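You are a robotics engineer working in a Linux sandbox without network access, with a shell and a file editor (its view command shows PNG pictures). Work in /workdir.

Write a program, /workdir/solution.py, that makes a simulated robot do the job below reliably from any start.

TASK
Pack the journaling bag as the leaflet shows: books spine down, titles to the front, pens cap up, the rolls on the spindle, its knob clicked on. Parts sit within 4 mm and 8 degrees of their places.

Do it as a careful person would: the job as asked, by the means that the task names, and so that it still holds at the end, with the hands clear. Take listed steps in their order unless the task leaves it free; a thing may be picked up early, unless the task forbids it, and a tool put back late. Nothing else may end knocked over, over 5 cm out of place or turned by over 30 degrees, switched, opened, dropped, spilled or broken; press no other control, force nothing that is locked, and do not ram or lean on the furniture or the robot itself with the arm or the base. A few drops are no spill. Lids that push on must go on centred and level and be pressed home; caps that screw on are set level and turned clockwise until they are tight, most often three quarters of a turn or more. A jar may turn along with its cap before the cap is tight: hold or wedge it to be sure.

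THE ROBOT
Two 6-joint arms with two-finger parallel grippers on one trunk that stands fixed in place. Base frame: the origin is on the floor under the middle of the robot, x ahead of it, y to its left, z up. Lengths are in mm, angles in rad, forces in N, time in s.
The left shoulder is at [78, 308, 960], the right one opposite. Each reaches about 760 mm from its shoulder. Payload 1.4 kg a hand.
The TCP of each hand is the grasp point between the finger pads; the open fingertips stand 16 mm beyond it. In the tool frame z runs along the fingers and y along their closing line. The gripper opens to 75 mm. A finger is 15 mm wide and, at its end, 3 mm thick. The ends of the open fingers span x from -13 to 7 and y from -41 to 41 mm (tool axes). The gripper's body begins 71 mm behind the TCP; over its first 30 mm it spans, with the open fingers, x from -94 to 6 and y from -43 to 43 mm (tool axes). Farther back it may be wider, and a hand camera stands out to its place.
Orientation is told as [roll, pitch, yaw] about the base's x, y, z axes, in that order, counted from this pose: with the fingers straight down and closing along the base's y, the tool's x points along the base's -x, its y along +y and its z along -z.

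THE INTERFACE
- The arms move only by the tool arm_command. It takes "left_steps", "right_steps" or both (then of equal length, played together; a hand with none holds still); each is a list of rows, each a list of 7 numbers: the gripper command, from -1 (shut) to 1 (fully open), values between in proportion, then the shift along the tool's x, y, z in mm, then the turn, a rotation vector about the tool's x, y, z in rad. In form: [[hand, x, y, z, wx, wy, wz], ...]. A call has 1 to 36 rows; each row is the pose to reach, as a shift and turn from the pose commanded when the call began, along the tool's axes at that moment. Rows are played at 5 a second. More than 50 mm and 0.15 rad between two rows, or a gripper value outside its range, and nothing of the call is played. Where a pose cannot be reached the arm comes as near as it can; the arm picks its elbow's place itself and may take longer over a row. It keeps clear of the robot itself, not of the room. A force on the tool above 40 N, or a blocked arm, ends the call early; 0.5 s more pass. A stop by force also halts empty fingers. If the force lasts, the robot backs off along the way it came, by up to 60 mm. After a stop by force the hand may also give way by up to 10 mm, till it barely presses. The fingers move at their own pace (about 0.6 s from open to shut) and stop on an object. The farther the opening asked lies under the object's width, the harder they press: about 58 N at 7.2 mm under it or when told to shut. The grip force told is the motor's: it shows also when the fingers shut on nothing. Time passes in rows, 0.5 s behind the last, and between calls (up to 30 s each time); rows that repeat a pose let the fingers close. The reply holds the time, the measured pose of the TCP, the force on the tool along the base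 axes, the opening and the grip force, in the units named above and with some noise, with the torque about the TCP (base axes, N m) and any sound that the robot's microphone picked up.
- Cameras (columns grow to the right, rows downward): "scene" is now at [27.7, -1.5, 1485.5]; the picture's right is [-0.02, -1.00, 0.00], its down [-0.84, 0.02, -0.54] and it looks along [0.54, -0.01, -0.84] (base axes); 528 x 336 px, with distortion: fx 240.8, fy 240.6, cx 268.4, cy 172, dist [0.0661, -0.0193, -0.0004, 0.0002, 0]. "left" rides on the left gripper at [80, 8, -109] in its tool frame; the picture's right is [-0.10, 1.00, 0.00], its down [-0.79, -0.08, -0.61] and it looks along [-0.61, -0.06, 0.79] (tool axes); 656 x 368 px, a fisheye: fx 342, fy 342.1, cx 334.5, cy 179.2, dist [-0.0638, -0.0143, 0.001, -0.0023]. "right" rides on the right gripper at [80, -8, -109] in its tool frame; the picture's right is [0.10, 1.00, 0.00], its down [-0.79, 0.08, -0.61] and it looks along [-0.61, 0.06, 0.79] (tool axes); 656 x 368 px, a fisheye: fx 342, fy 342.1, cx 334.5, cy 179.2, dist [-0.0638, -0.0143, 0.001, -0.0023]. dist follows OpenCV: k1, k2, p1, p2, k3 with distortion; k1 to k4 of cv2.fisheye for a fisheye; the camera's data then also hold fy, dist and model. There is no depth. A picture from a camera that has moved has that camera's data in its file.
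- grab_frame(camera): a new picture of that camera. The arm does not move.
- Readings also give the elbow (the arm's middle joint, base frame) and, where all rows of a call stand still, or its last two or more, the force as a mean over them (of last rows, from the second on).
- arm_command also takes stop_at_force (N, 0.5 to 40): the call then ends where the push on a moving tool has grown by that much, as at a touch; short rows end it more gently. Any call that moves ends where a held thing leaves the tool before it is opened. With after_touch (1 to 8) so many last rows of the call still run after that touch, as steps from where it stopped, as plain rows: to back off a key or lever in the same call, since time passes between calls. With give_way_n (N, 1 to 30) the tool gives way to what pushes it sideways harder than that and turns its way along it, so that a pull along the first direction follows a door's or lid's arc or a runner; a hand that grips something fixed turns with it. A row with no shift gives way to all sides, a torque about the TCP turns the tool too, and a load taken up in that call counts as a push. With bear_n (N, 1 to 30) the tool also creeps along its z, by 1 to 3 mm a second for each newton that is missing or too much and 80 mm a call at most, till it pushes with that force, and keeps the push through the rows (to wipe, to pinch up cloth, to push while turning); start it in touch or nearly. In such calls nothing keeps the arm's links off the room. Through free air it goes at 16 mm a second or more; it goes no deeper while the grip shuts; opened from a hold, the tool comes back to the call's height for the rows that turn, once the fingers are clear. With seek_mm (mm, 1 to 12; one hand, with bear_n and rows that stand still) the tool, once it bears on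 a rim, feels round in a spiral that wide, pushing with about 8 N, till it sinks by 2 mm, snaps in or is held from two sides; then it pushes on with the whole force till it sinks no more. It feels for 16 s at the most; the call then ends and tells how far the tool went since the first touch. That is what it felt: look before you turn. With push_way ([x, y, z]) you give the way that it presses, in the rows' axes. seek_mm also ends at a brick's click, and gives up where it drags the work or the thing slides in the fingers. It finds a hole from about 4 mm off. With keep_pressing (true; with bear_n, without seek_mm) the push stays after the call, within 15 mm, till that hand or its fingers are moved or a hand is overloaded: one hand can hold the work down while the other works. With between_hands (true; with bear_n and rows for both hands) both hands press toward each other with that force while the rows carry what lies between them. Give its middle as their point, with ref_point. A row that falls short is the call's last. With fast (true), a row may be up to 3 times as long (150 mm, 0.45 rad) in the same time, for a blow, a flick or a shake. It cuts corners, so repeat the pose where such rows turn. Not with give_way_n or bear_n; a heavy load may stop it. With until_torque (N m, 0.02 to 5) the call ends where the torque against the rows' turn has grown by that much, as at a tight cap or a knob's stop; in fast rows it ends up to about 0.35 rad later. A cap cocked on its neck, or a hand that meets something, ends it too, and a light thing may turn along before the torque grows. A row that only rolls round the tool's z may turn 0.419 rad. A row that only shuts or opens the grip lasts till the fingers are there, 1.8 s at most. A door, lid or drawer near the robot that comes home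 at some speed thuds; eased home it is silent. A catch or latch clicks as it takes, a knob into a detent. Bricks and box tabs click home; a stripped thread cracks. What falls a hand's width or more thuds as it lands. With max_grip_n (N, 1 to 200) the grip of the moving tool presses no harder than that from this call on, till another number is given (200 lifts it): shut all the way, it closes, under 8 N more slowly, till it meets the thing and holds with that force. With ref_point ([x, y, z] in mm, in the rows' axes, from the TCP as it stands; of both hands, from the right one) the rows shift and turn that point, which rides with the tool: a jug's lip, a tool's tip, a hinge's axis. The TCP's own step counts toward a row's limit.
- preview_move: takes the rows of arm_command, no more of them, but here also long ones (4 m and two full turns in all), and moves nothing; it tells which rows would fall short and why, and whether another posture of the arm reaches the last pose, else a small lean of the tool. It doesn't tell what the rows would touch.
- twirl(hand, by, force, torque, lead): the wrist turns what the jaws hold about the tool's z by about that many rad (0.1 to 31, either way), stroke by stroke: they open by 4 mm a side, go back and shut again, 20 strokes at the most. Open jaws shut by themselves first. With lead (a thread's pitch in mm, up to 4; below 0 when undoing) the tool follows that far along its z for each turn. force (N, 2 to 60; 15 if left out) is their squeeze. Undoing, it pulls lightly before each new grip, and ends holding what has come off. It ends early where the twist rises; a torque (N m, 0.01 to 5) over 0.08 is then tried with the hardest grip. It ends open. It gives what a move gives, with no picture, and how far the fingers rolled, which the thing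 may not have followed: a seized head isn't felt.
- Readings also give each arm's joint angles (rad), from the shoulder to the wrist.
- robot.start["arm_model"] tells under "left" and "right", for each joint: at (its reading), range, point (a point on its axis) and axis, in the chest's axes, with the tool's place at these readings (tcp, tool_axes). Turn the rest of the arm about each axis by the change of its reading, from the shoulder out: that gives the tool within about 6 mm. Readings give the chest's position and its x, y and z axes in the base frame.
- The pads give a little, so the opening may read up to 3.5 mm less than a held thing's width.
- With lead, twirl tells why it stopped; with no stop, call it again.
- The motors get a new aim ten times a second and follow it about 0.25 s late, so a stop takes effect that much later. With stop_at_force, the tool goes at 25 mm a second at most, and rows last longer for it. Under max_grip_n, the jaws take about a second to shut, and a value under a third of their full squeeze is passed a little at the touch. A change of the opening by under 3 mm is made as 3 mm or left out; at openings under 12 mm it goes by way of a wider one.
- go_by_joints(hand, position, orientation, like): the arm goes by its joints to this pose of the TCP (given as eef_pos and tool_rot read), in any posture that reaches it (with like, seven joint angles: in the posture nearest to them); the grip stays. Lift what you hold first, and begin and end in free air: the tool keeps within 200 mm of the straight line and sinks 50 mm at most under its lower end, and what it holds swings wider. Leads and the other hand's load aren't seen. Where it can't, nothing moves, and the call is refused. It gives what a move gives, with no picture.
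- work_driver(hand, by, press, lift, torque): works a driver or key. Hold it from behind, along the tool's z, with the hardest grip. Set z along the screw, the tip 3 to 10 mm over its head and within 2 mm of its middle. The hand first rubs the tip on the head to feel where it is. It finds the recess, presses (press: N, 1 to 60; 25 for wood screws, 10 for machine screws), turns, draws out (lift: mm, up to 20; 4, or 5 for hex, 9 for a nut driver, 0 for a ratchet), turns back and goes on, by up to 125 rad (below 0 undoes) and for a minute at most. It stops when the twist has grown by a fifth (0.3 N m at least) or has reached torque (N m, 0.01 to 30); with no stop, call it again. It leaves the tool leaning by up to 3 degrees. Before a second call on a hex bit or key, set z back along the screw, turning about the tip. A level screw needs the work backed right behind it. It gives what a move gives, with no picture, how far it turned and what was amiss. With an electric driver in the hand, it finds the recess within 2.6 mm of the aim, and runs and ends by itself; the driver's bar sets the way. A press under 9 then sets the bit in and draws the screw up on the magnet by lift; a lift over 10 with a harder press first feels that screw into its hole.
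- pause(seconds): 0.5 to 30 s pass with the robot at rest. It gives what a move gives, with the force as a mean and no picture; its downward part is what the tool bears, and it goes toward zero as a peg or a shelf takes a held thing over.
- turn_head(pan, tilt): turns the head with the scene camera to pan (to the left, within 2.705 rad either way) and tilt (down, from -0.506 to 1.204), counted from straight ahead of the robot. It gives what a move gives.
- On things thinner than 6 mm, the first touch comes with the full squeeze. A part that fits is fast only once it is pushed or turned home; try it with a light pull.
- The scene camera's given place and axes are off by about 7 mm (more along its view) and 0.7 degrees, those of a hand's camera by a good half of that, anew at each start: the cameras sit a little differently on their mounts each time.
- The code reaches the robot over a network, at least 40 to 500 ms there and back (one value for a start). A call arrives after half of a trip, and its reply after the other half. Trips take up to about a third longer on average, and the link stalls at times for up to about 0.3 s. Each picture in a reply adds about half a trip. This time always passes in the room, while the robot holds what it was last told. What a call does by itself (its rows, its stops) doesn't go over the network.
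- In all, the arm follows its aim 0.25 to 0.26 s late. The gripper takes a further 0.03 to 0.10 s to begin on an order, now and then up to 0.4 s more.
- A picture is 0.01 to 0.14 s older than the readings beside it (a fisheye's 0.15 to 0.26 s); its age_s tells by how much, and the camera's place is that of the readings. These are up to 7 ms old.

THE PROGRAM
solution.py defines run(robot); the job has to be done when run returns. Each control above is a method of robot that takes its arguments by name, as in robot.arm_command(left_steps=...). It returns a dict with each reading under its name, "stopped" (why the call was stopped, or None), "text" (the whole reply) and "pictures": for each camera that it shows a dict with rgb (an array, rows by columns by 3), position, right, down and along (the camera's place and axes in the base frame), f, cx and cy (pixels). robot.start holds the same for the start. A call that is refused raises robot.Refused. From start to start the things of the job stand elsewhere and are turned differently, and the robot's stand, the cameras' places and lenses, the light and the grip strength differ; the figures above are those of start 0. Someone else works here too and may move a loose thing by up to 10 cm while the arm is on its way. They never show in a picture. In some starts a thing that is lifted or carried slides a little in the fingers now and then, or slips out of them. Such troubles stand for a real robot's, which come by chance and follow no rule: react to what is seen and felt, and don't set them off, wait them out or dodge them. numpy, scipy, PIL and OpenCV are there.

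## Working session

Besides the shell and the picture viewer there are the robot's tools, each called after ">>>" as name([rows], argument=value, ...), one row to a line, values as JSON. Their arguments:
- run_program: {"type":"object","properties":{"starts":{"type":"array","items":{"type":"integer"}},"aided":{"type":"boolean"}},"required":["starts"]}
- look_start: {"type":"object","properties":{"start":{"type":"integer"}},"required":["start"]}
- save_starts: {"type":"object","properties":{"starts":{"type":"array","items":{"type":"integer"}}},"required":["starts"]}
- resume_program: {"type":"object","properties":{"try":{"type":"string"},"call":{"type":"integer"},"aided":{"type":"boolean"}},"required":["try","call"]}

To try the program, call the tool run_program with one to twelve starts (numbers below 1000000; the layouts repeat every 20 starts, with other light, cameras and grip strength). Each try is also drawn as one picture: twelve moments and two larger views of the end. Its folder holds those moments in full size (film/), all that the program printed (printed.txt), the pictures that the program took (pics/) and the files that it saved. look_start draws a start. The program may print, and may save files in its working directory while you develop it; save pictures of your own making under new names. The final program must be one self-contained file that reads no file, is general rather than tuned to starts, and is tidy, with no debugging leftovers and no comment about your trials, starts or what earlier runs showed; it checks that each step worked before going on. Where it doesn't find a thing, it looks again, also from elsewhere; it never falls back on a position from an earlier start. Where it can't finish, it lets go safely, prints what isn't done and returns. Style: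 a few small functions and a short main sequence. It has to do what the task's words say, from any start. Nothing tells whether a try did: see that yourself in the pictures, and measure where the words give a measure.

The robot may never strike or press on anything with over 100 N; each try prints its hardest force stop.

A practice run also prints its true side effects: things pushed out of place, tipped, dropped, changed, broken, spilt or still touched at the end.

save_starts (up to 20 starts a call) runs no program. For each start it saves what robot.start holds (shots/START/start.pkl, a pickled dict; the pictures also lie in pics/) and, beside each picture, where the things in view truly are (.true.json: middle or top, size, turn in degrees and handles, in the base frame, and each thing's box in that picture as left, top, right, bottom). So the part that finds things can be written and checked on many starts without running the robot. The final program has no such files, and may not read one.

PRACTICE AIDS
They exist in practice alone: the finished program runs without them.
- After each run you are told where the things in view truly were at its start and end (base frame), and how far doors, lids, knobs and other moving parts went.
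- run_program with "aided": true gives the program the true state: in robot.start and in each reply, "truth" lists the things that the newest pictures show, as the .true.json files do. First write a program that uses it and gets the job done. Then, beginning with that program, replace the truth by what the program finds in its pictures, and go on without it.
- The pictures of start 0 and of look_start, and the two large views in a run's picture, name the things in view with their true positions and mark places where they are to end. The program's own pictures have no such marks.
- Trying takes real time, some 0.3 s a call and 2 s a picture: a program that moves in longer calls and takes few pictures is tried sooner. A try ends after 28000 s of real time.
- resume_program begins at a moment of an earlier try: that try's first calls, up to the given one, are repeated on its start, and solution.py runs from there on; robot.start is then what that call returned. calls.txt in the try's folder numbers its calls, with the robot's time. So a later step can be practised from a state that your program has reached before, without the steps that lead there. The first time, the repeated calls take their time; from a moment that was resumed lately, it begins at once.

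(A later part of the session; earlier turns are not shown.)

```bash
cd /workdir; cat src/p9_job.py; cat dev/build.sh dev/hook.py dev/e5.py dev/e6.py
```

```text
# ---------------------------------------------------------------- planning a part's way

@dataclass
class Plan:
    """Which arm takes a part, with the tool's pose in the part's axes and the width gripped, and where to."""
    cost: float
    arm: Arm
    grip: np.ndarray
    width: float
    place: Place


def turned(pose, turns):
    return pose @ spin(2, np.arange(turns) * 2 * np.pi / turns)


def depth_of(part):
    """How deep a part stands in its hole."""
    if part.carrier is None:
        return 0
    return max({'bag': DECK_Z, 'rack': RACK_Z, 'block': BLOCK_Z}[part.carrier.name] - part.local[2, 3], 0)


def rate_picks(room, arm, part, pose, depth):
    return rate_holds(arm, grips_for(part.shape), turned(pose, places()[part.name].turns), room.obstacles(part), depth, 12)


def rate_puts(room, arm, part, place, grips):
    gaps = [gap for gap in (0, 5, 10, 16, 22) if gap <= place.depth / 2]
    poses = turned(room.things[place.carrier].pose @ place.pose, place.turns)
    return rate_holds(arm, grips, poses, room.obstacles(part), place.depth, 5, gaps)


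def stations(room, part):
    """Where a part can be set down on its way: where it came from, or on a free place on top of the rack."""
    if part.name in homes():
        return [homes()[part.name]]
    spots = [shift(x, y, RACK_Z) for x in (-60, 0, 60) for y in (-38.5, 0, 37.5)]
    balls = lambda spot: np.c_[apply(room.things['rack'].pose @ spot, [(0, 0, 30)]), 28]
    turns = places()[part.name].turns
    return [Place('rack', spot @ spin(2, np.pi / 2), 0, turns) for spot in spots if clearance(balls(spot), room.blocks(part)) > 0]


def plan_move(room, part, place):
    """The next move of a part: straight to its place, or to a station if that makes the way much easier."""
    grips = grips_for(part.shape)
    picks = {arm: rate_picks(room, arm, part, part.pose, depth_of(part)) for arm in room.arms}
    puts = {arm: rate_puts(room, arm, part, place, grips)[0] for arm in room.arms}

    def plan_for(arm, target, costs):
        costs = costs + grips.costs + picks[arm][0]
        best = costs.argmin()
        return Plan(costs[best], arm, inverse(part.pose) @ picks[arm][1][best] @ grips.poses[best], grips.widths[best], target)

    plans = [plan_for(arm, place, puts[arm]) for arm in room.arms]
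    for station in stations(room, part) if min(plan.cost for plan in plans) > 7 and part.name not in homes() else ():
        pose = room.things[station.carrier].pose @ station.pose
        onward = min([(grips.costs + rate_picks(room, arm, part, pose, 0)[0] + puts[arm]).min()
                      for arm in room.arms if puts[arm].min() < 30], default=np.inf)
        plans += [plan_for(arm, station, rate_puts(room, arm, part, station, grips)[0] + onward + 3)
                  for arm in room.arms if picks[arm][0].min() < 30]
    return min(plans, key=lambda plan: plan.cost)


# ---------------------------------------------------------------- taking a part

def confirm(room, arm, *things):
    """Look with a hand at what it holds and at some things, which have to be where they are thought to be."""
    missed = room.look(arm, *things, *filter(None, [arm.held])).missed
    for thing in things:
        if thing in missed:
            raise Mishap(f'the {thing.name} is not where it was', thing)


def slide(arm, pose, height, pace, touching=False):
    """Move the tool straight up or down to a height above a pose."""
    start = arm.true_pose(arm.meant)[2, 3] - pose[2, 3]
    heights = np.linspace(start, height, int(abs(height - start) / 8) + 2)
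    arm.follow(column(arm, pose, heights[1:]), pace, touching)


def pinched(arm, part):
    """A part's pose in the tool's axes once the fingers have centred it and set it square to themselves."""
    local = inverse(arm.pose) @ part.pose
    across = unit(local[1, :3] * (1, 1, 0))
    across = local[:3, :3] @ (across if part.shape.round else across.round())
    local = shift(z=PAD) @ pose_of(np.r_[0, 0, 0, np.cross(across, (0, 1, 0))]) @ shift(z=-PAD) @ local
    return shift(y=-local[1, 3]) @ local


def take(room, part, plan, just_found):
    """Grip a part and lift it clear of its hole."""
    arm, depth = plan.arm, depth_of(part)
    arm.asked = min(plan.width + 16, WIDE_OPEN)
    room.go(arm, part.pose @ plan.grip)
    if part not in room.look(arm, part).shown and not just_found:
        raise Mishap(f'the {part.name} is not where it was', part)
    for retreat in (12, 12, 0):
        slide(arm, part.pose @ plan.grip, 0, 14)
        room.look(arm, part)
        miss = apply(inverse(part.pose @ plan.grip) @ arm.pose, [(0, 0, PAD)])[0] - (0, 0, PAD)
        if (np.abs(miss) < (3, 4, 4)).all() or not retreat:
            break
        slide(arm, part.pose @ plan.grip, retreat, 14)
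    local = pinched(arm, part)
    arm.set_grip(0, max_grip_n=20 if part.name in ROLLS else 200)
    if not max(1, plan.width - 6) < arm.opening < plan.width + 4:
        raise Mishap(f'the grip on the {part.name} has failed', part)
    part.rest = part.carrier, part.local
    part.put(local, adjoint(inverse(local)) * (0.8, 0.2, 0.8, 0.003, 0.012, 0.003), arm)
    arm.held, arm.gripped, arm.snapped = part, arm.opening, False
    slide(arm, arm.true_pose(arm.meant), depth + 15, 10)
    confirm(room, arm)


# ---------------------------------------------------------------- setting a part into its place

def entry_poses(mouth, way, tilt, stages):
    """A part's poses at its hole. Each stage gives the shift along `way` and across it, the height,
    and the share of the tilt, which leans the part toward `way`."""
    along, across, height, share = np.array(stages, float).T
    aside = np.outer(along, unit(way)) + np.outer(across, unit(way)[::-1] * (-1, 1))
    return mouth @ pose_of(np.c_[aside, height, np.outer(share, np.r_[(way * tilt)[::-1] * (-1, 1), 0])])


def choose_tilt(room, arm, mouth):
    """The way to lean a part, how far about each axis, and how far to draw its foot back, so that
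    one edge of the foot leads into the hole. The knob has the hole itself, and leans the other way."""
    part, obstacles, options = arm.held, [room.clutter, *room.blocks()], []
    foot = np.ptp(part.shape.skin[part.shape.skin[:, 2] < 1, :2], axis=0)
    most = np.full(2, -0.14) if part.name == 'knob' else np.minimum(0.14, 2.8 / foot)
    shares = (0,) if part.name in ROLLS else (1, 0.7, 0.45, 0)
    for angle, share in itertools.product(np.arange(1, 9, 1 if part.shape.round else 2) * np.pi / 4, shares):
        way, tilt, back = np.sqrt(2) * np.array([np.cos(angle), np.sin(angle)]), share * most, 3 * share ** 0.6
        joints = arm.joints_for(entry_poses(mouth, way, tilt, [(-back, 0, 8, 1), (back, 0, 0, 1.1)]) @ inverse(part.local))
        balls = arm_balls(arm, joints, arm.opening, part)
        room_left = clearance(balls[:, balls[1, :, 2] > mouth[2, 3] + 12], obstacles).min()
        cost = np.exp((2 - room_left) / 2) + np.exp(-arm.leeway(joints).min() / 0.05) - 2 * share
        options.append((cost + RANDOM.uniform(0, 0.2), way, tilt, back))
    return min(options, key=lambda option: option[0])[1:]


class Insertion:
    """A held part on its way into a place."""

    def __init__(self, room, arm, place):
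        self.room, self.arm, self.part, self.carrier = room, arm, arm.held, room.things[place.carrier]
        held = Grips(inverse(self.part.local)[None], np.array([arm.opening]), np.zeros(1))
        (self.cost,), (pose,), (self.gap,) = rate_puts(room, arm, self.part, place, held)
        self.seat, self.depth = inverse(self.carrier.pose) @ pose, place.depth

    @property
    def mouth(self):
        return self.carrier.pose @ self.seat @ shift(z=self.depth)

    @property
    def tool(self):
        """The tool's pose with the part's foot in the hole's mouth."""
        return self.mouth @ inverse(self.part.local)

    @property
    def offset(self):
        return (inverse(self.mouth) @ self.part.pose)[:3, 3]

    def move(self, way, tilt, stages, pace, touching=True):
        tools = entry_poses(self.mouth, way, tilt, stages) @ inverse(self.part.local)
        self.arm.follow(reach_for(self.arm, tools, self.part.local[:3, 3], LEANS)[0], pace, touching)

    def enter(self):
        """Set the part's foot on the hole, draw it across until it drops in, and right the part. Tells whether it went in."""
        way, tilt, back = choose_tilt(self.room, self.arm, self.mouth)
        self.move(way, tilt, [(0, 0, np.clip(self.offset[2], 12, 30), 0), (-back, 0, 9, 1)], 7, touching=False)
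        confirm(self.room, self.arm, self.carrier)
        self.move(way, tilt, [(-back, 0, 3, 1), (-back, 0, -7, 1)], 3)
        if not back:
            confirm(self.room, self.arm, self.carrier)
            way = -self.offset[:2]
        pull = 5 + np.linalg.norm(self.part.local[:3, 3]) / 20 + RANDOM.uniform(-2, 4)
        if back or self.offset[2] > -3:
            self.move(way, tilt, [(pull, 0, -7, 1), (pull, 5, -7, 1), (pull, -5, -7, 1), (pull, 0, -9, 1), (0.4 * pull, 0, -11, 0)], 5)
        self.move(way, tilt, [(0, 0, -14, 0)], 5)
        return self.offset[2] < -min(5, self.depth / 4)

    def sink(self):
        """Push the part down as far as the hand can go with it. Tells whether it got there."""
        for extra in (0 if self.gap else 5, 12, 20):
            slide(self.arm, self.tool, self.gap - self.depth - extra, 6, touching=True)
            if self.offset[2] < self.gap - self.depth + 4:
                return True
        return False

    def click(self):
        """Press the part on ever harder. Tells whether it was heard to snap on, or else holds against a light pull."""
        for extra in range(20, 90, 10):
            if not self.arm.snapped and self.arm.force[2] < 30:
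                slide(self.arm, self.tool, -self.depth - extra, 5, touching=True)
        slide(self.arm, self.tool, -self.depth - 4, 10, touching=True)
        if self.arm.snapped:
            return True
        seated = self.offset[2]
        slide(self.arm, self.tool, seated + 12, 4, touching=True)
        fast = self.offset[2] < seated + 4
        slide(self.arm, self.tool, seated - 2, 4, touching=True)
        return fast

    def carry_out(self):
        self.room.go(self.arm, self.tool)
        confirm(self.room, self.arm, self.carrier)
        for _ in range(6):
            if (not self.depth or self.enter()) and (self.click() if self.part.name == 'knob' and self.depth else self.sink()):
                return
            slide(self.arm, self.tool, 12, 7, touching=True)
            self.part.loosen(0.3 * self.room.doubt(self.part))
        raise Mishap(f'the {self.part.name} does not go in', self.carrier)


def release(room, arm):
    """Open the fingers as wide as there is room for, and lift them clear."""
    part, openings = arm.held, arm.opening + np.array([20, 14, 10, 7])
    roomy = [clearance(arm_balls(arm, arm.joints, opening), room.obstacles(part)[1:]) > 2 for opening in openings[:-1]]
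    arm.set_grip(openings[np.argmax(roomy + [True])])
    arm.unload()
    slide(arm, arm.true_pose(arm.meant), 50, 12)


def put(room, arm, place):
    """Set the held part into a place, let go of it and see how it stands."""
    insertion = Insertion(room, arm, place)
    insertion.carry_out()
    part, carrier = insertion.part, insertion.carrier
    room.stand(part, carrier, insertion.seat)
    release(room, arm)
    confirm(room, arm, carrier, part)


def is_packed(part):
    place = places()[part.name]
    if not part.found or part.carrier is None or part.carrier.name != place.carrier:
        return False
    error = inverse(place.pose) @ part.local
    return np.linalg.norm(apply(error, [part.shape.centre])[0] - part.shape.centre) < 3.5 and error[2, 2] > np.cos(np.radians(7))


# ---------------------------------------------------------------- the job

TRIES = 10


def recover(room, mishap):
    """Get the hands clear after a mishap, and give up the place of the thing that is in doubt."""
    print(f'Trying again: {mishap}.')
    for arm in room.arms:
        if arm.has_dropped:
            room.lose(arm.held)
            arm.unload()
    if mishap.thing:
        room.lose(mishap.thing)
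    for arm in room.arms:
        if not arm.parked:
            if not arm.held and not arm.asked:
                arm.set_grip(arm.opening + 12)
            with contextlib.suppress(Mishap):
                slide(arm, arm.pose, 80, 12, touching=True)


def best_station(room, part):
    return min(stations(room, part), key=lambda station: Insertion(room, part.carrier, station).cost)


def pack(room, part):
    """Bring a part to its place in the bag, by way of a station if need be. Tells whether it is there."""
    targets = iter(())
    for _ in range(TRIES):
        try:
            just_found = not part.found
            room.find_again(part)
            if is_packed(part):
                return True
            if part.carrier not in room.arms:
                plan = plan_move(room, part, places()[part.name])
                targets = iter([plan.place] * 2)
                take(room, part, plan, just_found)
            put(room, part.carrier, next(targets, None) or best_station(room, part))
        except Mishap as mishap:
            recover(room, mishap)
    return is_packed(part)


def run(robot):
    room = Room(robot)
    room.survey()
    for name in places():
        if not pack(room, room.things[name]):
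            print(f'Not done: {name}')
            break
    for arm in room.arms:
        room.park(arm)
#!/bin/bash
# build.sh [experiment.py] : dev build of solution.py
cd /workdir; cat src/p[0-9]*.py dev/hook.py ${1:+dev/$1} > solution.py; python -c "compile(open('solution.py').read(),'s','exec')"


# ================================================================ development hook
import pickle, time, traceback, sys, os
np.set_printoptions(suppress=True, linewidth=170, precision=1)
LOG = []; REAL = {}; SHOTS = []; LASTFIT = []; STATE = {}
NOTES = open('notes.txt', 'w') if 'run_path' in __name__ else sys.stdout
def say(*a): print(f'[{len(LOG)}]', *a, flush=True, file=NOTES)
class Spy:
    def __init__(s, robot): s.r, s.start, s.Refused = robot, robot.start, robot.Refused
    def __getattr__(s, name):
        if name.startswith('__'): raise AttributeError(name)
        def call(**kw):
            t0 = time.time(); r = getattr(s.r, name)(**kw); REAL[name] = REAL.get(name, 0) + time.time() - t0
            slim = dict(r)
            if 'pictures' in r: slim['pictures'] = {k: {**p, 'rgb': None} for k, p in r['pictures'].items()}
            LOG.append((name, kw, slim)); s.last = r
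            for line in r.get('text', '').split('\n'):
                if any(w in line.lower() for w in ('sound', 'click', 'thud', 'heard', 'microphone', 'left the', 'slip', 'leant')): say('TEXT', line[:200])
            if r.get('stopped'): say('STOPPED', r['stopped'])
            return r
        return call
    def __reduce__(s): return (int, (0,))
def wrap(owner, name, after=None, before=None):
    old = getattr(owner, name) if not isinstance(owner, dict) else owner[name]
    def new(*a, **k):
        if before: before(*a, **k)
        r = old(*a, **k)
        if after: after(r, *a, **k)
        return r
    setattr(owner, name, new) if not isinstance(owner, dict) else owner.__setitem__(name, new)
wrap(Room, 'fit', lambda fit, *a: LASTFIT.append(fit))
def after_track(ok, room, view, camera, thing):
    if not SHOTS or SHOTS[-1]['call'] != len(LOG): SHOTS.append(dict(call=len(LOG), fits={}))
    s = SHOTS[-1]; fit = LASTFIT[0] if len(LASTFIT) == 1 or LASTFIT[-1].quality < LASTFIT[0].quality else LASTFIT[-1]
    s['fits'][thing.name] = (fit.quality, fit.length, max([f.step for f in LASTFIT if f.quality > 0.9 * fit.quality] or [fit.step], key=np.linalg.norm), LASTFIT[0].quality); LASTFIT.clear()
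    s['camera'] = camera.pose; s['poses'] = {t.name: t.pose for t in room.known()}; s['arms'] = [(a.side, a.opening, a.pose) for a in room.arms]
wrap(Room, 'track', after_track)
def fits(named=()): return ' '.join(f"{n[:6]}:{f'{q0:.2f}>' if q > q0 * 1.07 else ''}{q:.2f}/{l:.0f}/{np.linalg.norm(st[:3]):.1f}" for n, (q, l, st, q0) in SHOTS[-1]['fits'].items() if l > 60 or n in named)
wrap(Room, 'look', lambda r, room, arm, *p: say('  look', arm.name[0], fits([t.name for t in p])))
wrap(globals(), 'appraise', lambda r, views, shape, pose, scene: r[0] > 0.25 and say('  appraise', len(views), f'{shape.radius:.0f} {r[0]:.2f}', r[1][:2, 3]))
wrap(Room, 'find_parts', lambda r, room, parts, views: [say('found' if t.found else 'MISSING', t.name, t.pose[:2, 3], np.degrees(heading(t.pose)).round()) for t in parts])
wrap(globals(), 'plan_move', lambda p, room, part, place: say('PLAN', part.name, p.arm.name, f'{p.cost:.1f} w{p.width:.0f}', p.grip[:3, 3], p.grip[:3, 2], p.place.carrier, p.place.pose[:2, 3]))
wrap(globals(), 'take', lambda r, room, part, plan, *a: say('taken', f'{plan.arm.opening:.1f}', step_of(inverse(plan.grip) @ inverse(part.local)) * (1, 1, 1, 57, 57, 57)))
def offs(i): s = step_of(inverse(i.mouth) @ i.part.pose); return f'xyz {s[:3]} deg {np.degrees(s[3:])} F {i.arm.force}'
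wrap(Insertion, '__init__', lambda r, i, *a: say('insertion', f'cost {i.cost:.1f} gap {i.gap}'))
wrap(Insertion, 'move', lambda r, i, way, tilt, stages, *a, **k: say('   move', np.array(stages[-1], float), way, np.degrees(tilt), offs(i)))
wrap(Insertion, 'enter', lambda r, i: say('ENTER', i.part.name, r))
wrap(Insertion, 'sink', lambda r, i: say('SINK', i.part.name, r, offs(i)))
wrap(Insertion, 'click', lambda r, i: say('CLICK', r, offs(i)))
wrap(globals(), 'slide', lambda r, arm, pose, height, pace, touching=False: touching and say('   slide', height, f'{(arm.pose - pose)[:3, 3]}', arm.force))
wrap(globals(), 'recover', None, lambda room, m: say('MISHAP', m))
def after_pack(ok, room, part):
    e = step_of(inverse(places()[part.name].pose) @ part.local); say('PACKED' if ok else 'FAILED', part.name, e[:3], np.degrees(e[3:5])); dump()
wrap(globals(), 'pack', after_pack, lambda room, part: (say('=====', part.name), checkpoint(room)))
def register():
    import types
    m = types.ModuleType('<run_path>'); m.__dict__.update(globals()); sys.modules['<run_path>'] = m
def checkpoint(room):
    if 'run_path' in __name__:
        register(); keep = room.clutter.points, {n: t.shape for n, t in room.things.items()}; room.clutter.points = None
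        for t in room.things.values(): t.shape = None
        pickle.dump(room, open(f'ck_{len(LOG)}.pkl', 'wb')); room.clutter.points = keep[0]
        for n, t in room.things.items(): t.shape = keep[1][n]
def restore(robot, folder, call):
    register(); room = pickle.load(open(f'/workdir/runs/{folder}/ck_{call}.pkl', 'rb'))
    room.robot = robot; LOG.extend([None] * call); room.clutter.points = Clutter().points
    shapes = {'leaflet': leaflet_shape(), 'bag': bag_shape(), 'rack': rack_shape(), 'block': block_shape()} | part_shapes()
    for n, t in room.things.items(): t.shape = shapes[n]
    for a in room.arms: a.robot = robot
    return room
def dump():
    if 'run_path' in __name__: pickle.dump(dict(start={k: v for k, v in STATE['start'].items() if k != 'pictures'}, log=LOG, shots=SHOTS), open('log.pkl', 'wb'))
_run = run
def run(robot):
    spy = Spy(robot); t0 = time.time(); STATE['start'] = robot.start
    try: globals().get('experiment', _run)(spy)
    except BaseException: print("CRASH"); traceback.print_exc(file=NOTES)
    print(f'end real {time.time() - t0:.0f}s cpu {time.process_time():.0f}s rss {__import__("resource").getrusage(0).ru_maxrss // 1000}', {k: round(v) for k, v in REAL.items()})
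    dump()

TRIES = 6
def experiment(robot):
    room = Room(robot); room.survey()
    for name in places():
        if not pack(room, room.things[name]): print('FAILED', name); return
    for arm in room.arms: room.park(arm)

TRIES = 4
def experiment(robot):
    room = restore(robot, '017_start41', 203)
    for t in room.things.values(): t.ever_found = t.found
    for a in room.arms: a.snapped = False
    c = room.clutter; n = c.points.shape[2]; c.seen, c.empty = c.seen[..., :n].copy(), c.empty[..., :n].copy()
    room.things['leaflet'] = Thing(room.belief, 'leaflet', leaflet_shape()); c.update(room.blocks())
    room.find_large([room.things['leaflet']])
    for name in list(places())[7:]:
        if not pack(room, room.things[name]):
            print('FAILED', name)
            if any(a.held for a in room.arms): return
    for arm in room.arms: room.park(arm)
```

```bash
cd /workdir; cat dev/show.py dev/n.sh dev/ck.py dev/t.py dev/sub.py; ls runs | tail -12; ls runs/018* | head -30
```

```text
# show.py run start cols scale call.. [-n] [-c name width]: pictures of a logged run with the fitted outlines
from lib import *
SH={'leaflet':leaflet_shape(),'bag':bag_shape(),'rack':rack_shape(),'block':block_shape()}|part_shapes()
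def load(run,start):
    d=f'/workdir/runs/{int(run):03d}_start{start}'; D=pickle.load(open(d+'/log.pkl','rb')); D['dir']=d; return D
def picture(D,call):
    (cam,p),=D['log'][call-1][2]['pictures'].items(); p=dict(p)
    files=sorted([f for f in glob.glob(D['dir']+'/pics/*.png') if '/000_' not in f],key=lambda f:int(f.split('/')[-1].split('_')[0]))
    f=files[sum(e is not None and e[0]=='grab_frame' for e in D['log'][:call])-1+(D['log'][0] is None)]; assert cam in f.split('/')[-1]
    p['rgb']=cv2.imread(f)[...,::-1].copy(); return p
def shot(D,call): return [s for s in D['shots'] if s['call']==call][-1]
def view_of(D,call):
    s=shot(D,call); return View(picture(D,call),s['camera'],[(gripper_shape(a,round(w,1)),p) for a,w,p in s['arms']]),{n:(SH[n],p) for n,p in s['poses'].items()}
def outlines(D,call,names=None):
    v,sc=view_of(D,call)
    return v,[Outline(v,*sc[n],[x for k,x in sc.items() if k!=n],2000) for n in names or shot(D,call)['fits'] if n in sc]
def draw(D,c,scale,bare=False,crop=None,gain=1.3):
    try: v,o=outlines(D,c)
    except IndexError: p=picture(D,c); v,o=View(p,given_pose(p),[]),[]
    if crop:
        n=[k for k in SH if k.startswith(crop[0])][0]; at=v.project(apply(inverse(v.pose)@shot(D,c)['poses'][n],[SH[n].centre]))[0]
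        im=np.ascontiguousarray(overlay(v,[] if bare else o,scale,(at,crop[1]),gain))
    else:
        im=overlay(v,[] if bare else o,max(scale,1),gain=gain); im=cv2.resize(np.ascontiguousarray(im),(int(656*scale),int(368*scale)),interpolation=cv2.INTER_AREA)
    cv2.putText(im,str(c),(4,16),0,.55,(0,255,255),1); return im
if __name__=='__main__':
    a=sys.argv[1:]; crop=None
    if '-c' in a: i=a.index('-c'); crop=(a[i+1],int(a[i+2])); a=a[:i]+a[i+3:]
    bare='-n' in a; a=[x for x in a if x!='-n']; D=load(a[0],a[1])
    tile([draw(D,c,float(a[3]),bare,crop) for c in list(map(int,a[4:])) or [s['call'] for s in D['shots']]],int(a[2]))
#!/bin/bash
# n.sh run start from to : notes between two calls
awk -v a=$3 -v b=$4 '{n=substr($1,2)+0} n>=a && n<=b' /workdir/runs/$(printf %03d $1)_start$2/notes.txt | sed 's/  */ /g; s/\[ /[/g; s/ \]/]/g' | cut -c1-${5:-150}
from show import *
import types, lib
def ck(run,start,call):
    m=types.ModuleType('<run_path>'); m.__dict__.update(lib.__dict__); sys.modules['<run_path>']=m
    room=pickle.load(open(f'/workdir/runs/{run:03d}_start{start}/ck_{call}.pkl','rb')); room.clutter.points=Clutter().points
    for n,t in room.things.items(): t.shape=SH[n]
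    return room
def heightmap(room,s=5):
    c=room.clutter; h=(c.distances<0).sum(-1)
    im=cv2.applyColorMap(np.uint8(h*9),cv2.COLORMAP_JET); im[h==0]=0
    return np.ascontiguousarray(cv2.resize(im,None,fx=s,fy=s,interpolation=cv2.INTER_NEAREST)[::-1,::-1])
def at(p,s=5): return int((800-p[1])/10*s-s/2),int((900-p[0])/10*s-s/2)
# t.py run start from to : commanded against read joints
from lib import *
D=pickle.load(open(f'/workdir/runs/{int(sys.argv[1]):03d}_start{sys.argv[2]}/log.pkl','rb'))
def rd(r,a):
    p=shift(*r[a+'_eef_pos']); p[:3,:3]=Rotation.from_euler('xyz',r[a+'_tool_rot']).as_matrix(); return p@DOWN
cmd={a:rd(D['start'],a) for a in ('left','right')}
for i,e in enumerate(D['log'],1):
    if e is None or e[0]!='arm_command': continue
    w,k,r=e; a='left' if 'left_steps' in k else 'right'; s=1 if a=='right' else -1
    rows=cmd[a]@pose_of(np.array(k[a+'_steps'])[:,1:]); cmd[a]=rows[-1]; q=backward(s,rows); got=backward(s,rd(r,a))
    lag=(q[-1]-got)*1e3
    if int(sys.argv[3])<=i<=int(sys.argv[4]): print(i,a[0],len(rows),'cmd',q[-1],'lag',lag.round().astype(int),'pos',np.round(r[a+'_eef_pos']).astype(int),'d',(cmd[a]-rd(r,a))[:3,3].round().astype(int),'F',np.round(r[a+'_force']).astype(int))
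    if r['stopped']: cmd[a]=rd(r,a)
def sub(f,a,b):
    import glob
    p,=glob.glob(f'/workdir/src/{f}*'); s=open(p).read(); assert s.count(a)==1,(f,a,s.count(a)); open(p,'w').write(s.replace(a,b))
016_start37
016_start38
016_start40
016_start43
017_start41
017_start42
017_start44
017_start45
017_start46
017_start47
017_start49
018_start41
calls.txt
ck_206.pkl
ck_274.pkl
ck_500.pkl
ck_518.pkl
ck_536.pkl
ck_572.pkl
ck_590.pkl
film
film.png
log.pkl
notes.txt
pics
printed.txt
solution.py
```

```bash
cd /workdir; dev/n.sh 018 41 203 330 170
```

```text
dev/n.sh: line 3: printf: 018: invalid octal number
awk: fatal: cannot open file `/workdir/runs/001_start41/notes.txt' for reading: No such file or directory
```

```bash
cd /workdir; dev/n.sh 18 41 203 300 150
```

```text
[206] ===== knob
[206] PLAN knob left 1.8 w17 [-5.5 1.5 22.5] [0.7 -0.2 -0.7] bag [85. 32.]
[208] look l bag:0.57/186/1.8 rack:0.50/1044/0.4 knob:0.43>0.52/262/4.0
[210] look l bag:0.57/169/0.2 rack:0.30/772/1.8 knob:0.36>0.41/248/4.3
[213] look l bag:0.56/177/0.4 rack:0.43/1000/1.5 knob:0.46/244/3.9
[213] taken 16.3 [1.4 0.1 1. 0. 0.7 -0.]
[213] insertion cost 0.6 gap 0
[215] look l bag:0.57/829/0.8 block:0.54/364/0.4 knob:0.41/252/2.0 ink pa:0.65/72/0.2 leafle:0.43/461/9.4
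[216] move [-3. 0. 9. 1.] [-0. -1.4] [-8. -8.] xyz [-2.2 0.3 6.5] deg [-10.9 0.4 -0.2] F [3.3 -2.5 -0.3]
[217] look l bag:0.56/733/0.6 block:0.57/210/0.4 knob:0.40>0.44/227/3.5 ink pa:0.63/62/0.1 leafle:0.33/333/1.3
[218] move [-3. 0. -7. 1.] [-0. -1.4] [-8. -8.] xyz [1. 3. -1.] deg [-11.7 -0.4 0.] F [0.8 0.7 3.3]
[219] move [3.4 0. -11. 0.] [-0. -1.4] [-8. -8.] xyz [5.6 -2.3 -0.5] deg [-1.1 -1.4 0.2] F [-1.4 1.4 2.6]
[220] move [0. 0. -14. 0.] [-0. -1.4] [-8. -8.] xyz [5.9 -2.6 -0.7] deg [-1. -1.6 0.1] F [-0.4 0.8 3.8]
[220] ENTER knob False
[221] slide 12 [-1.7 -1.2 12.8] [-3.8 2.7 -0.3]
[222] move [-3. 0. 9. 1.] [-0. -1.4] [-8. -8.] xyz [-1.3 0.7 7.4] deg [-11. 0.4 -0.2] F [2.5 -1.6 -0.1]
[223] look l bag:0.56/731/0.6 block:0.57/218/0.3 knob:0.43/237/3.2 leafle:0.34/331/2.4
[224] move [-3. 0. -7. 1.] [-0. -1.4] [-8. -8.] xyz [1.3 2.3 0.2] deg [-12. -0.9 -0.1] F [1.3 -0.7 2.2]
[225] move [2.6 0. -11. 0.] [-0. -1.4] [-8. -8.] xyz [4.9 -0.7 0.4] deg [-1. -1.5 0.2] F [-2.9 3.2 -0.4]
[226] move [0. 0. -14. 0.] [-0. -1.4] [-8. -8.] xyz [5.4 -1.1 0.2] deg [-1.1 -1.9 0.2] F [1.9 -1.3 2.8]
[226] ENTER knob False
[227] slide 12 [-0.2 -0.6 14.5] [-1.7 1.1 -0.5]
[228] move [-3. 0. 9. 1.] [1. 1.] [-8. -8.] xyz [-3.5 -1.8 7.6] deg [7.3 -7.7 0.2] F [1.6 0. 0.1]
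[229] look l bag:0.57/1081/0.6 block:0.54/225/0.3 knob:0.45/243/0.7 leafle:0.37/380/3.0
[230] move [-3. 0. -7. 1.] [1. 1.] [-8. -8.] xyz [-0.1 -1.7 0.3] deg [8.1 -8.8 0.] F [-0.8 0.8 1.4]
[231] move [3.3 0. -11. 0.] [1. 1.] [-8. -8.] xyz [9.1 0. 0.6] deg [0.3 -2.4 -0.5] F [-0.5 0.4 1.1]
[232] move [0. 0. -14. 0.] [1. 1.] [-8. -8.] xyz [9.3 0.4 1.1] deg [0. -2.6 -0.2] F [3.6 -3. 2.3]
[232] ENTER knob False
[233] slide 12 [1.4 1.5 10.5] [0.8 -0.7 -1.1]
[234] move [-3. 0. 9. 1.] [1.4 -0.] [-8. -8.] xyz [-1.7 4.5 9.2] deg [0.2 -11.1 0.2] F [1.3 -1.1 -0.7]
[235] look l bag:0.42/639/0.6 block:0.55/193/0.1 knob:0.47/246/0.4 leafle:0.32/306/1.9
[236] move [-3. 0. -7. 1.] [1.4 -0.] [-8. -8.] xyz [-2.2 0.1 -1.3] deg [-0.1 -12.3 -0.] F [-1.3 1.5 1.9]
[237] move [1.7 0. -11. 0.] [1.4 -0.] [-8. -8.] xyz [-1.4 -0.9 -2.] deg [0.3 -0.2 0.2] F [-5.1 3.8 2.3]
[238] move [0. 0. -14. 0.] [1.4 -0.] [-8. -8.] xyz [-1.4 0.3 -1.9] deg [-0.1 -0.4 0.] F [0.6 0.3 1.1]
[238] ENTER knob False
[239] slide 12 [0.8 -0.3 16.7] [-2.3 1.4 -1.6]
[240] move [-3. 0. 9. 1.] [-0. -1.4] [-8. -8.] xyz [-0.6 2.6 8.1] deg [-11. -0.2 0.] F [3.1 -2.4 -0.4]
[241] look l bag:0.55/729/0.5 block:0.57/211/0.2 knob:0.44/237/1.6 leafle:0.34/333/1.2
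[242] move [-3. 0. -7. 1.] [-0. -1.4] [-8. -8.] xyz [2.2 3.3 0.] deg [-11.6 -0.6 0.1] F [-2. 1.7 2.4]
[243] move [2. 0. -11. 0.] [-0. -1.4] [-8. -8.] xyz [6.1 -0.2 0.3] deg [-1.1 -1.7 0.3] F [-3.1 2.8 0.4]
[244] move [0. 0. -14. 0.] [-0. -1.4] [-8. -8.] xyz [6.3 -0.7 0.3] deg [-1. -1.8 0.3] F [0.8 -1. 2.7]
[244] ENTER knob False
[245] slide 12 [1.5 -1.3 11.2] [-2.5 2. -0.9]
[246] move [-3. 0. 9. 1.] [1. -1.] [-8. -8.] xyz [-1.5 -1.8 9.3] deg [-8.1 -8.1 -0.4] F [3.2 -1.3 -0.3]
[247] look l bag:0.46/572/0.7 block:0.57/193/0.1 knob:0.46/230/0.3 leafle:0.32/309/2.5
[248] move [-3. 0. -7. 1.] [1. -1.] [-8. -8.] xyz [0.4 1.6 0.4] deg [-8.5 -9. 0.1] F [-1.2 0.7 0.8]
[249] move [3.5 0. -11. 0.] [1. -1.] [-8. -8.] xyz [10. 1. 1.] deg [-1. -2.4 0.3] F [-1.9 2. 0.4]
[250] move [0. 0. -14. 0.] [1. -1.] [-8. -8.] xyz [10. 0.7 1.4] deg [-0.8 -3. 0.3] F [3.7 -2.1 1.9]
[250] ENTER knob False
[251] slide 12 [1.6 -0.7 18.] [-0.2 0.8 -1.4]
[251] MISHAP the knob does not go in
[252] slide 80 [-1.9 -0.8 83.1] [-0.1 -0.7 0.1]
[257] look r bag:0.52/1855/6.7 rack:0.50/468/1.7 peg st:0.56/204/0.2
[257] insertion cost 0.8 gap 5
[260] look l bag:0.58/807/0.5 block:0.56/336/0.2 knob:0.42/243/0.6 ink pa:0.67/70/0.1 leafle:0.43/431/1.0
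[261] move [-3. 0. 9. 1.] [1.4 -0.] [-8. -8.] xyz [-3.4 2.4 1.1] deg [0.2 -10.3 0.2] F [2.1 -1.9 -0.2]
[262] look l bag:0.47/765/0.5 block:0.52/193/0.2 knob:0.45/242/0.2 leafle:0.33/316/2.5
[263] move [-3. 0. -7. 1.] [1.4 -0.] [-8. -8.] xyz [-3.3 0.5 -5.5] deg [0. -11.6 -0.] F [0.1 0.4 -0.1]
[264] move [3.9 0. -11. 0.] [1.4 -0.] [-8. -8.] xyz [-2.3 -0.7 -8.2] deg [0.3 1.3 0.1] F [-5.1 4.1 1.]
[265] move [0. 0. -14. 0.] [1.4 -0.] [-8. -8.] xyz [-2.2 0.5 -7.6] deg [-0.1 0.5 -0.1] F [1. -0.2 2.6]
[265] ENTER knob True
[266] slide -30 [-1.8 1.3 -9.8] [-5.5 4.9 7.1]
[267] slide -40 [-1.6 1.1 -10.4] [-5.2 3.9 9.3]
[268] slide -50 [-1.5 0.8 -11.2] [-7.3 6.5 11.8]
[269] slide -60 [-0.3 -0.2 -11.6] [-7. 6.3 13.9]
[270] TEXT heard: snap
[270] slide -70 [8.9 -7.6 -13.1] [-5.5 5.4 11.]
[271] slide -14 [0.8 -3.1 -8.8] [-2.9 1. -3.2]
[271] CLICK True xyz [2.7 -2.5 -8.8] deg [-0.7 -1.2 -0.3] F [-2.9 1. -3.2]
[274] look l bag:0.59/605/3.0 block:0.39>0.47/319/6.9 knob:0.45/300/2.0 ink pa:0.62/70/0.3 leafle:0.39>0.42/414/2.4
[274] PACKED knob [1.1 0.5 0.5] [0.4 -0.1]
[274] ===== eraser
[274] PLAN eraser right 1.9 w22 [0. -3.1 53.4] [0. 0.4 -0.9] bag [-99.8 -53.8]
[277] look r bag:0.53/1082/4.5 rack:0.37>0.55/188/7.5 block:0.50/921/1.7 eraser:0.70/229/0.2 correc:0.63/99/2.9 peg st:0.40>0.55/310/2.5 ink pa:0.57/2
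[279] look r bag:0.59/743/0.8 rack:0.39>0.51/116/7.2 block:0.45/1085/0.8 eraser:0.61/254/0.1 correc:0.65/99/0.1 peg st:0.51/303/0.7 ink pa:0.60/212/0.
[282] look r bag:0.49/1004/1.2 rack:0.38>0.53/169/8.8 block:0.49/949/0.8 eraser:0.48>0.63/262/11.5 correc:0.58/102/0.3 peg st:0.56/321/0.3 ink pa:0.63
[282] taken 18.7 [12.6 -0.8 -13.3 -0. -6.4 0.]
[282] insertion cost 3.1 gap 10
[284] look r bag:0.66/1767/5.5 rack:0.50/1477/1.5 eraser:0.61/264/0.6
[285] move [-3. 0. 9. 1.] [1. 1.] [8. 8.] xyz [-3.4 -2. 20.3] deg [-7.2 8.4 0.2] F [1.3 1.8 2.2]
[286] look r bag:0.61/2027/1.6 rack:0.47/1507/1.2 eraser:0.49>0.53/251/2.8
[287] move [-3. 0. -7. 1.] [1. 1.] [8. 8.] xyz [-1.7 -0.4 -10.4] deg [-7.8 7.9 -0.1] F [0.6 1.6 4.8]
[288] move [3.8 0. -11. 0.] [1. 1.] [8. 8.] xyz [3.6 5.7 -10.2] deg [0.3 0.4 -0.4] F [-0.1 0.3 3.5]
[289] move [0. 0. -14. 0.] [1. 1.] [8. 8.] xyz [2.6 5.8 -10.1] deg [1.1 -0.2 -0.3] F [-0.2 -2.4 3.5]
[289] ENTER eraser True
[290] slide -12 [4.7 -2. -10.1] [-2.3 -4. 0.6]
[290] SINK eraser True xyz [2.5 5.7 -9.8] deg [0.9 -0.4 -0.3] F [-2.3 -4. 0.6]
[293] look r bag:0.61/1906/0.3 rack:0.48/1542/0.7 eraser:0.21>0.26/152/2.5
[293] MISHAP the eraser is not where it was
[294] slide 80 [0.4 -1.3 76.2] [2.2 0.4 -0.7]
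[296] look r bag:0.67/670/2.9 rack:0.42>0.55/1017/6.9 eraser:0.13>0.18/88/6.6
[298] look r bag:0.48/672/2.7 rack:0.45>0.53/953/7.1 eraser:0.12>0.15/142/6.8
[300] look r bag:0.57/1578/1.7 block:0.46/323/2.2 eraser:0.14>0.20/128/2.8 peg st:0.54/192/0.8 leafle:0.22>0.60/154/6.9
```

```bash
cd /workdir; dev/n.sh 18 41 500 640 170
```

```text
[500] slide 80 [-0.3 1.6 80.1] [-2.4 -2.3 -2.]
[500] FAILED eraser [0. -0. 0.] [0. -0.]
[500] ===== correction roller
[500] PLAN correction roller right 3.9 w12 [-3.1 -0. 70.4] [0.4 -0. -0.9] bag [-40. -53.8]
[502] look r bag:0.54/556/2.7 block:0.46/756/0.2 correc:0.48/210/0.2 peg st:0.64/146/0.3 leafle:0.34>0.42/213/8.4
[504] look r bag:0.39/114/1.9 block:0.49/907/0.3 correc:0.41/399/0.5 peg st:0.54/132/0.2 ink pa:0.47/200/0.6 leafle:0.51/166/0.6
[507] look r bag:0.44/155/3.0 block:0.47/902/0.6 correc:0.39/297/2.0 peg st:0.61/137/0.2 ink pa:0.41/150/0.3 leafle:0.47/181/0.5
[507] taken 11.1 [1.3 0. 1.1 -0.1 0.9 0.1]
[507] insertion cost 2.7 gap 10
[509] look r bag:0.47/614/0.9 rack:0.57/472/0.2 correc:0.43/302/2.2
[510] move [-3. 0. 9. 1.] [-1. -1.] [5.5 8.] xyz [1.5 7.2 2.4] deg [9.1 -4.3 0.] F [-1.8 -0.6 0.2]
[511] look r bag:0.46/930/0.2 rack:0.60/210/0.4 correc:0.40/290/4.3
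[512] move [-3. 0. -7. 1.] [-1. -1.] [5.5 8.] xyz [1.7 5.6 -0.1] deg [8.5 -5.8 0.] F [1.8 1.2 3.]
[513] move [2.7 0. -11. 0.] [-1. -1.] [5.5 8.] xyz [-0.3 -0.7 -13.7] deg [0.5 -0.7 0.] F [3.8 2.8 1.1]
[514] move [0. 0. -14. 0.] [-1. -1.] [5.5 8.] xyz [0.4 1.7 -16.2] deg [0.2 -0.4 -0.1] F [1.3 0.3 0.7]
[514] ENTER correction roller True
[515] slide -12 [-1. 0.1 -11.9] [0.5 -0.2 0.1]
[515] SINK correction roller True xyz [0.4 1.2 -11.9] deg [0.2 -0.2 -0.1] F [0.5 -0.2 0.1]
[518] look r bag:0.44/985/0.8 rack:0.58/444/0.5 correc:0.41>0.47/259/2.6
[518] PACKED correction roller [0.4 0.1 0.1] [0.9 -0.9]
[518] ===== peg stamp
[518] PLAN peg stamp right 4.5 w18 [0. 3.1 59.] [-0. -0.4 -0.9] bag [22. -53.8]
[520] look r bag:0.56/1391/1.2 block:0.50/743/0.6 peg st:0.53/366/0.1 ink pa:0.48/122/0.2 leafle:0.32>0.49/406/4.2
[522] look r bag:0.53/1032/0.8 block:0.48/649/0.5 peg st:0.41/356/0.5 ink pa:0.50/105/0.1 leafle:0.18>0.51/272/3.8
[525] look r bag:0.56/1161/2.3 block:0.49/729/0.6 peg st:0.38>0.41/328/2.8 ink pa:0.50/107/0.1 leafle:0.29>0.50/321/3.4
[525] taken 17.2 [3.1 -0.2 0.3 0.3 1.2 -0.1]
[525] insertion cost 2.9 gap 10
[527] look r bag:0.51/937/1.0 rack:0.59/225/0.6 peg st:0.38>0.41/330/2.4
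[528] move [-2.4 0. 9. 1.] [-1. -1.] [5.6 5.6] xyz [-0.6 2.8 9.] deg [5.4 -5.5 -0.1] F [-0.1 0.2 0.2]
[529] look r bag:0.55/1307/0.7 rack:0.66/98/0.1 peg st:0.32>0.44/351/4.1
[530] move [-2.4 0. -7. 1.] [-1. -1.] [5.6 5.6] xyz [3.6 -0.3 -0.7] deg [5.6 -5.4 0.1] F [-0.2 0.4 2.]
[531] move [4.4 0. -11. 0.] [-1. -1.] [5.6 5.6] xyz [-0.4 -1.4 -13.5] deg [0.6 -0.8 -0.1] F [2.7 1.6 0.4]
[532] move [0. 0. -14. 0.] [-1. -1.] [5.6 5.6] xyz [0.5 0.4 -16.1] deg [0.3 -0.4 -0.2] F [2.7 2.2 -0.5]
[532] ENTER peg stamp True
[533] slide -12 [-0.4 -0.3 -14.1] [-0.6 0.9 -1.5]
[533] SINK peg stamp True xyz [0.7 0.7 -14.1] deg [0.3 -0.3 -0.1] F [-0.6 0.9 -1.5]
[536] look r bag:0.49/1198/0.9 rack:0.61/152/0.5 peg st:0.58/335/0.5
[536] PACKED peg stamp [-0.3 0.3 0.] [0.6 -0.3]
[536] ===== ink pad
[536] PLAN ink pad right 2.3 w35 [-0. -3.1 52.4] [0. 0.4 -0.9] bag [85.8 -53.8]
[538] look r bag:0.42/92/0.9 block:0.45/591/1.8 ink pa:0.53/352/0.4 leafle:0.66/283/1.0
[540] look r block:0.49/341/0.3 ink pa:0.49/347/0.2 leafle:0.72/282/0.4
[543] look r block:0.51/384/0.9 ink pa:0.53/407/1.1 leafle:0.64/296/0.6
[543] taken 35.0 [-1.2 -0.2 0.1 0.1 1.8 -0.1]
[543] insertion cost 0.3 gap 0
[545] look r bag:0.55/2067/1.1 rack:0.58/470/0.1 block:0.41/332/0.5 ink pa:0.67/457/0.2 leafle:0.50/92/0.1
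[546] move [-3. 0. 9. 1.] [1. 1.] [4.5 8.] xyz [-3.7 -4.7 9.3] deg [-8.1 4.2 0.6] F [-2.8 -0.8 -0.1]
[547] look r bag:0.57/2172/0.9 rack:0.55/370/0.4 block:0.46/591/0.5 ink pa:0.60/370/1.7 leafle:0.65/74/0.1
[548] move [-3. 0. -7. 1.] [1. 1.] [4.5 8.] xyz [-2.6 -1. -2.4] deg [-7.7 4.9 0.1] F [0.8 1. 2.9]
[549] move [4.1 0. -11. 0.] [1. 1.] [4.5 8.] xyz [1.6 2.2 -12.5] deg [-0.6 0.7 -0.4] F [2.3 0.8 -0.4]
[550] move [0. 0. -14. 0.] [1. 1.] [4.5 8.] xyz [-0.2 0.4 -14.7] deg [-0.1 0.6 -0.2] F [3.8 0.4 -0.9]
[550] ENTER ink pad True
[551] slide -27 [0.3 0.5 -19.2] [-1.7 -0.6 5.4]
[551] SINK ink pad True xyz [-0.7 0.6 -19.2] deg [0.4 0.3 -0.2] F [-1.7 -0.6 5.4]
[554] look r bag:0.55/2098/0.8 rack:0.56/343/0.1 block:0.48/431/0.2 ink pa:0.39>0.56/165/4.2 leafle:0.52/82/0.3
[554] PLAN ink pad right 1.4 w35 [-0. 0. 48.] [0. 0. -1.] bag [85.8 -53.8]
[556] look r bag:0.52/2352/1.0 rack:0.57/541/0.7 block:0.47/701/0.9 ink pa:0.52/167/0.2 leafle:0.67/96/0.0
[558] look r bag:0.53/2261/1.1 rack:0.53/229/0.4 block:0.49/672/0.6 ink pa:0.54/190/0.5
[561] look r bag:0.52/2259/1.0 rack:0.56/432/0.5 block:0.48/699/0.4 ink pa:0.65/362/1.0 leafle:0.69/77/0.4
[561] taken 35.0 [0.7 -0. -0.2 -0.1 -0.9 0.]
[561] insertion cost 0.2 gap 0
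[563] look r bag:0.52/2204/0.4 rack:0.56/637/0.6 block:0.46/733/0.5 ink pa:0.63/400/0.8 leafle:0.49/164/0.2
[564] move [-2.4 0. 9. 1.] [1. -1.] [3.2 5.6] xyz [-2.2 3.2 11.2] deg [6. 3.4 -0.2] F [2.2 1.9 -0.1]
[565] look r bag:0.55/2166/0.4 rack:0.57/430/0.3 block:0.49/656/0.5 ink pa:0.67/340/0.1 leafle:0.70/77/0.2
[566] move [-2.4 0. -7. 1.] [1. -1.] [3.2 5.6] xyz [-1.9 1.6 -5.] deg [5.8 3.5 0.1] F [-0.1 0. -0.2]
[567] move [2.5 0. -11. 0.] [1. -1.] [3.2 5.6] xyz [0.6 -1.1 -9.8] deg [0.3 0.8 -0.3] F [-2.6 -1. -0.1]
[568] move [0. 0. -14. 0.] [1. -1.] [3.2 5.6] xyz [-0.6 -0.2 -13.1] deg [0.2 0.7 -0.3] F [-2.7 -0.8 -0.1]
[568] ENTER ink pad True
[569] slide -27 [0.1 0.7 -19.7] [0.1 -1.3 4.9]
[569] SINK ink pad True xyz [-1. 0.3 -19.7] deg [0.3 0.4 -0.2] F [0.1 -1.3 4.9]
[572] look r bag:0.52/2328/0.9 rack:0.57/522/0.3 block:0.49/724/0.4 ink pa:0.39/182/4.2 leafle:0.68/89/0.2
[572] PACKED ink pad [-0.7 0.5 0.3] [-1.6 -0.4]
[572] ===== paste stick
[572] PLAN paste stick right 1.2 w20 [-0.8 -3. 78.4] [0.1 0.4 -0.9] bag [101.8 -20.9]
[574] look r bag:0.59/1030/3.6 block:0.46/574/1.1 paste :0.59/233/0.4 leafle:0.45/689/1.2
[576] look r bag:0.54/776/0.8 block:0.47/1019/1.2 paste :0.50/310/0.3 leafle:0.47/565/0.6
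[579] look r bag:0.56/953/1.6 block:0.47/726/0.5 paste :0.52/368/1.9 leafle:0.51/604/0.8
[579] taken 18.5 [0.3 -0.2 1.1 0.2 0.7 -0.3]
[579] insertion cost 0.1 gap 0
[581] look r bag:0.56/1313/0.5 rack:0.60/281/0.3 block:0.44/181/0.5 paste :0.50/357/1.3 leafle:0.55/103/0.1
[582] move [-3. 0. 9. 1.] [-1.4 0.] [8. 8.] xyz [4.5 -1.7 7.2] deg [-0.2 -11. -0.1] F [-0.3 -2. -0.3]
[583] look r bag:0.51/1904/0.9 block:0.46/206/0.4 paste :0.51/334/0.5 leafle:0.55/84/0.1
[584] move [-3. 0. -7. 1.] [-1.4 0.] [8. 8.] xyz [1.9 0.4 -5.7] deg [0.3 -11.2 0.1] F [0.8 0.1 2.]
[585] move [2.9 0. -11. 0.] [-1.4 0.] [8. 8.] xyz [-1.6 0.6 -11.2] deg [0.2 -1. 0.1] F [2.4 0.2 1.]
[586] move [0. 0. -14. 0.] [-1.4 0.] [8. 8.] xyz [0.5 0.1 -15.8] deg [0.2 -0.4 0.2] F [2.3 1.9 -0.7]
[586] ENTER paste stick True
[587] slide -40 [-0.3 -0.5 -36.] [-0.1 0.3 3.6]
[587] SINK paste stick True xyz [0.5 -0.2 -36.] deg [0.2 -0. 0.2] F [-0.1 0.3 3.6]
[590] look r bag:0.54/1770/0.5 rack:0.60/129/0.3 block:0.43/362/0.3 paste :0.58/196/0.6 leafle:0.60/77/0.1
[590] PACKED paste stick [0.4 -0.3 0.1] [0.6 0.2]
[590] ===== ruler
[590] PLAN ruler right 1.2 w4 [2.1 -0. 107.7] [-0.3 0. -1.] bag [52. -27.9]
[592] look r bag:0.53/1080/2.1 rack:0.63/62/0.2 block:0.46/459/0.6 ruler:0.51/150/0.2
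[594] look r bag:0.57/569/0.4 block:0.51/741/0.7 ruler:0.34/315/6.8
[597] look r bag:0.52/882/1.3 block:0.51/573/0.6 ruler:0.44/317/2.1
[597] taken 2.6 [-1.2 0. -2.4 -0.1 0.5 0.1]
[597] insertion cost 0.1 gap 0
[599] look r bag:0.39/865/1.3 rack:0.53/143/0.8 ruler:0.53/347/10.1
[599] MISHAP the bag is not where it was
[600] slide 80 [-14.3 -6.8 78.5] [0.4 -0.3 -0.6]
[606] look l bag:0.52/1686/7.1 rack:0.48/218/0.4 block:0.50/294/1.3 leafle:0.48/356/0.5
[606] insertion cost 0.1 gap 0
[610] look r bag:0.42/974/0.3 rack:0.53/107/0.4 ruler:0.55/350/0.3
[610] MISHAP the bag is not where it was
[611] slide 80 [-14.2 -5.4 75.1] [-4.7 -1.1 -3.8]
[616] look l bag:0.47/1220/6.4 rack:0.53/369/1.3
[616] insertion cost 0.0 gap 0
[616] insertion cost 0.0 gap 0
[619] look r bag:0.54/893/0.7 block:0.51/516/0.8 ruler:0.45/312/2.0
[620] move [-3. 0. 9. 1.] [-1. -1.] [6.3 8.] xyz [2.4 1.4 6.8] deg [7.6 -5.9 0.2] F [2.7 0.2 -0.7]
[621] look r bag:0.56/801/0.9 block:0.50/728/0.3 ruler:0.46/349/0.4
[622] move [-3. 0. -7. 1.] [-1. -1.] [6.3 8.] xyz [2.2 -0.3 -8.1] deg [7.8 -6.5 -0.2] F [-0.8 -1.2 1.3]
[623] move [4.2 0. -11. 0.] [-1. -1.] [6.3 8.] xyz [-1.8 -1.9 -12.] deg [0.2 -0.9 0.2] F [-2.4 -0.5 0.]
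[624] move [0. 0. -14. 0.] [-1. -1.] [6.3 8.] xyz [0.9 -0.3 -14.4] deg [-0. -0.5 0.3] F [-3. 0.4 -0.2]
[624] ENTER ruler True
[625] slide -35 [0.4 0.2 -31.] [0.2 0.8 4.6]
[625] SINK ruler True xyz [0.3 0.4 -31.] deg [-0. -0.2 0.2] F [0.2 0.8 4.6]
[628] look r bag:0.52/1003/1.3 block:0.49/565/0.4 ruler:0.48/220/0.6
[628] PLAN ruler right 1.2 w4 [2.1 -0. 107.7] [-0.3 0. -1.] bag [52. -27.9]
[630] look r bag:0.52/1061/0.9 rack:0.62/65/0.5 block:0.49/468/0.1 ruler:0.48/192/0.0
[632] look r bag:0.57/599/1.5 block:0.52/784/0.3 ruler:0.35/187/0.3
[635] look r bag:0.54/848/2.1 block:0.49/572/0.3 ruler:0.48/279/1.5
[635] taken 2.6 [-0.5 -0. -1.8 -0. -0.3 0.]
[635] insertion cost 0.0 gap 0
[637] look r bag:0.39/971/0.4 rack:0.52/138/0.6 ruler:0.54/356/0.2
[637] MISHAP the bag is not where it was
[638] slide 80 [-16.8 -7.1 78.3] [2.7 2.2 1.1]
[638] FAILED ruler [-25.1 27.9 96.3] [-178.3 0.]
```

```bash
cd /workdir/dev; export OMP_NUM_THREADS=1 OPENBLAS_NUM_THREADS=1; rm -f ../v/a.png; python show.py 18 41 2 1.2 599 610 554 572; ls ../v
```

```text
a.png
b.png
g0.png
g1.png
g2.png
h3.png
h9.png
```

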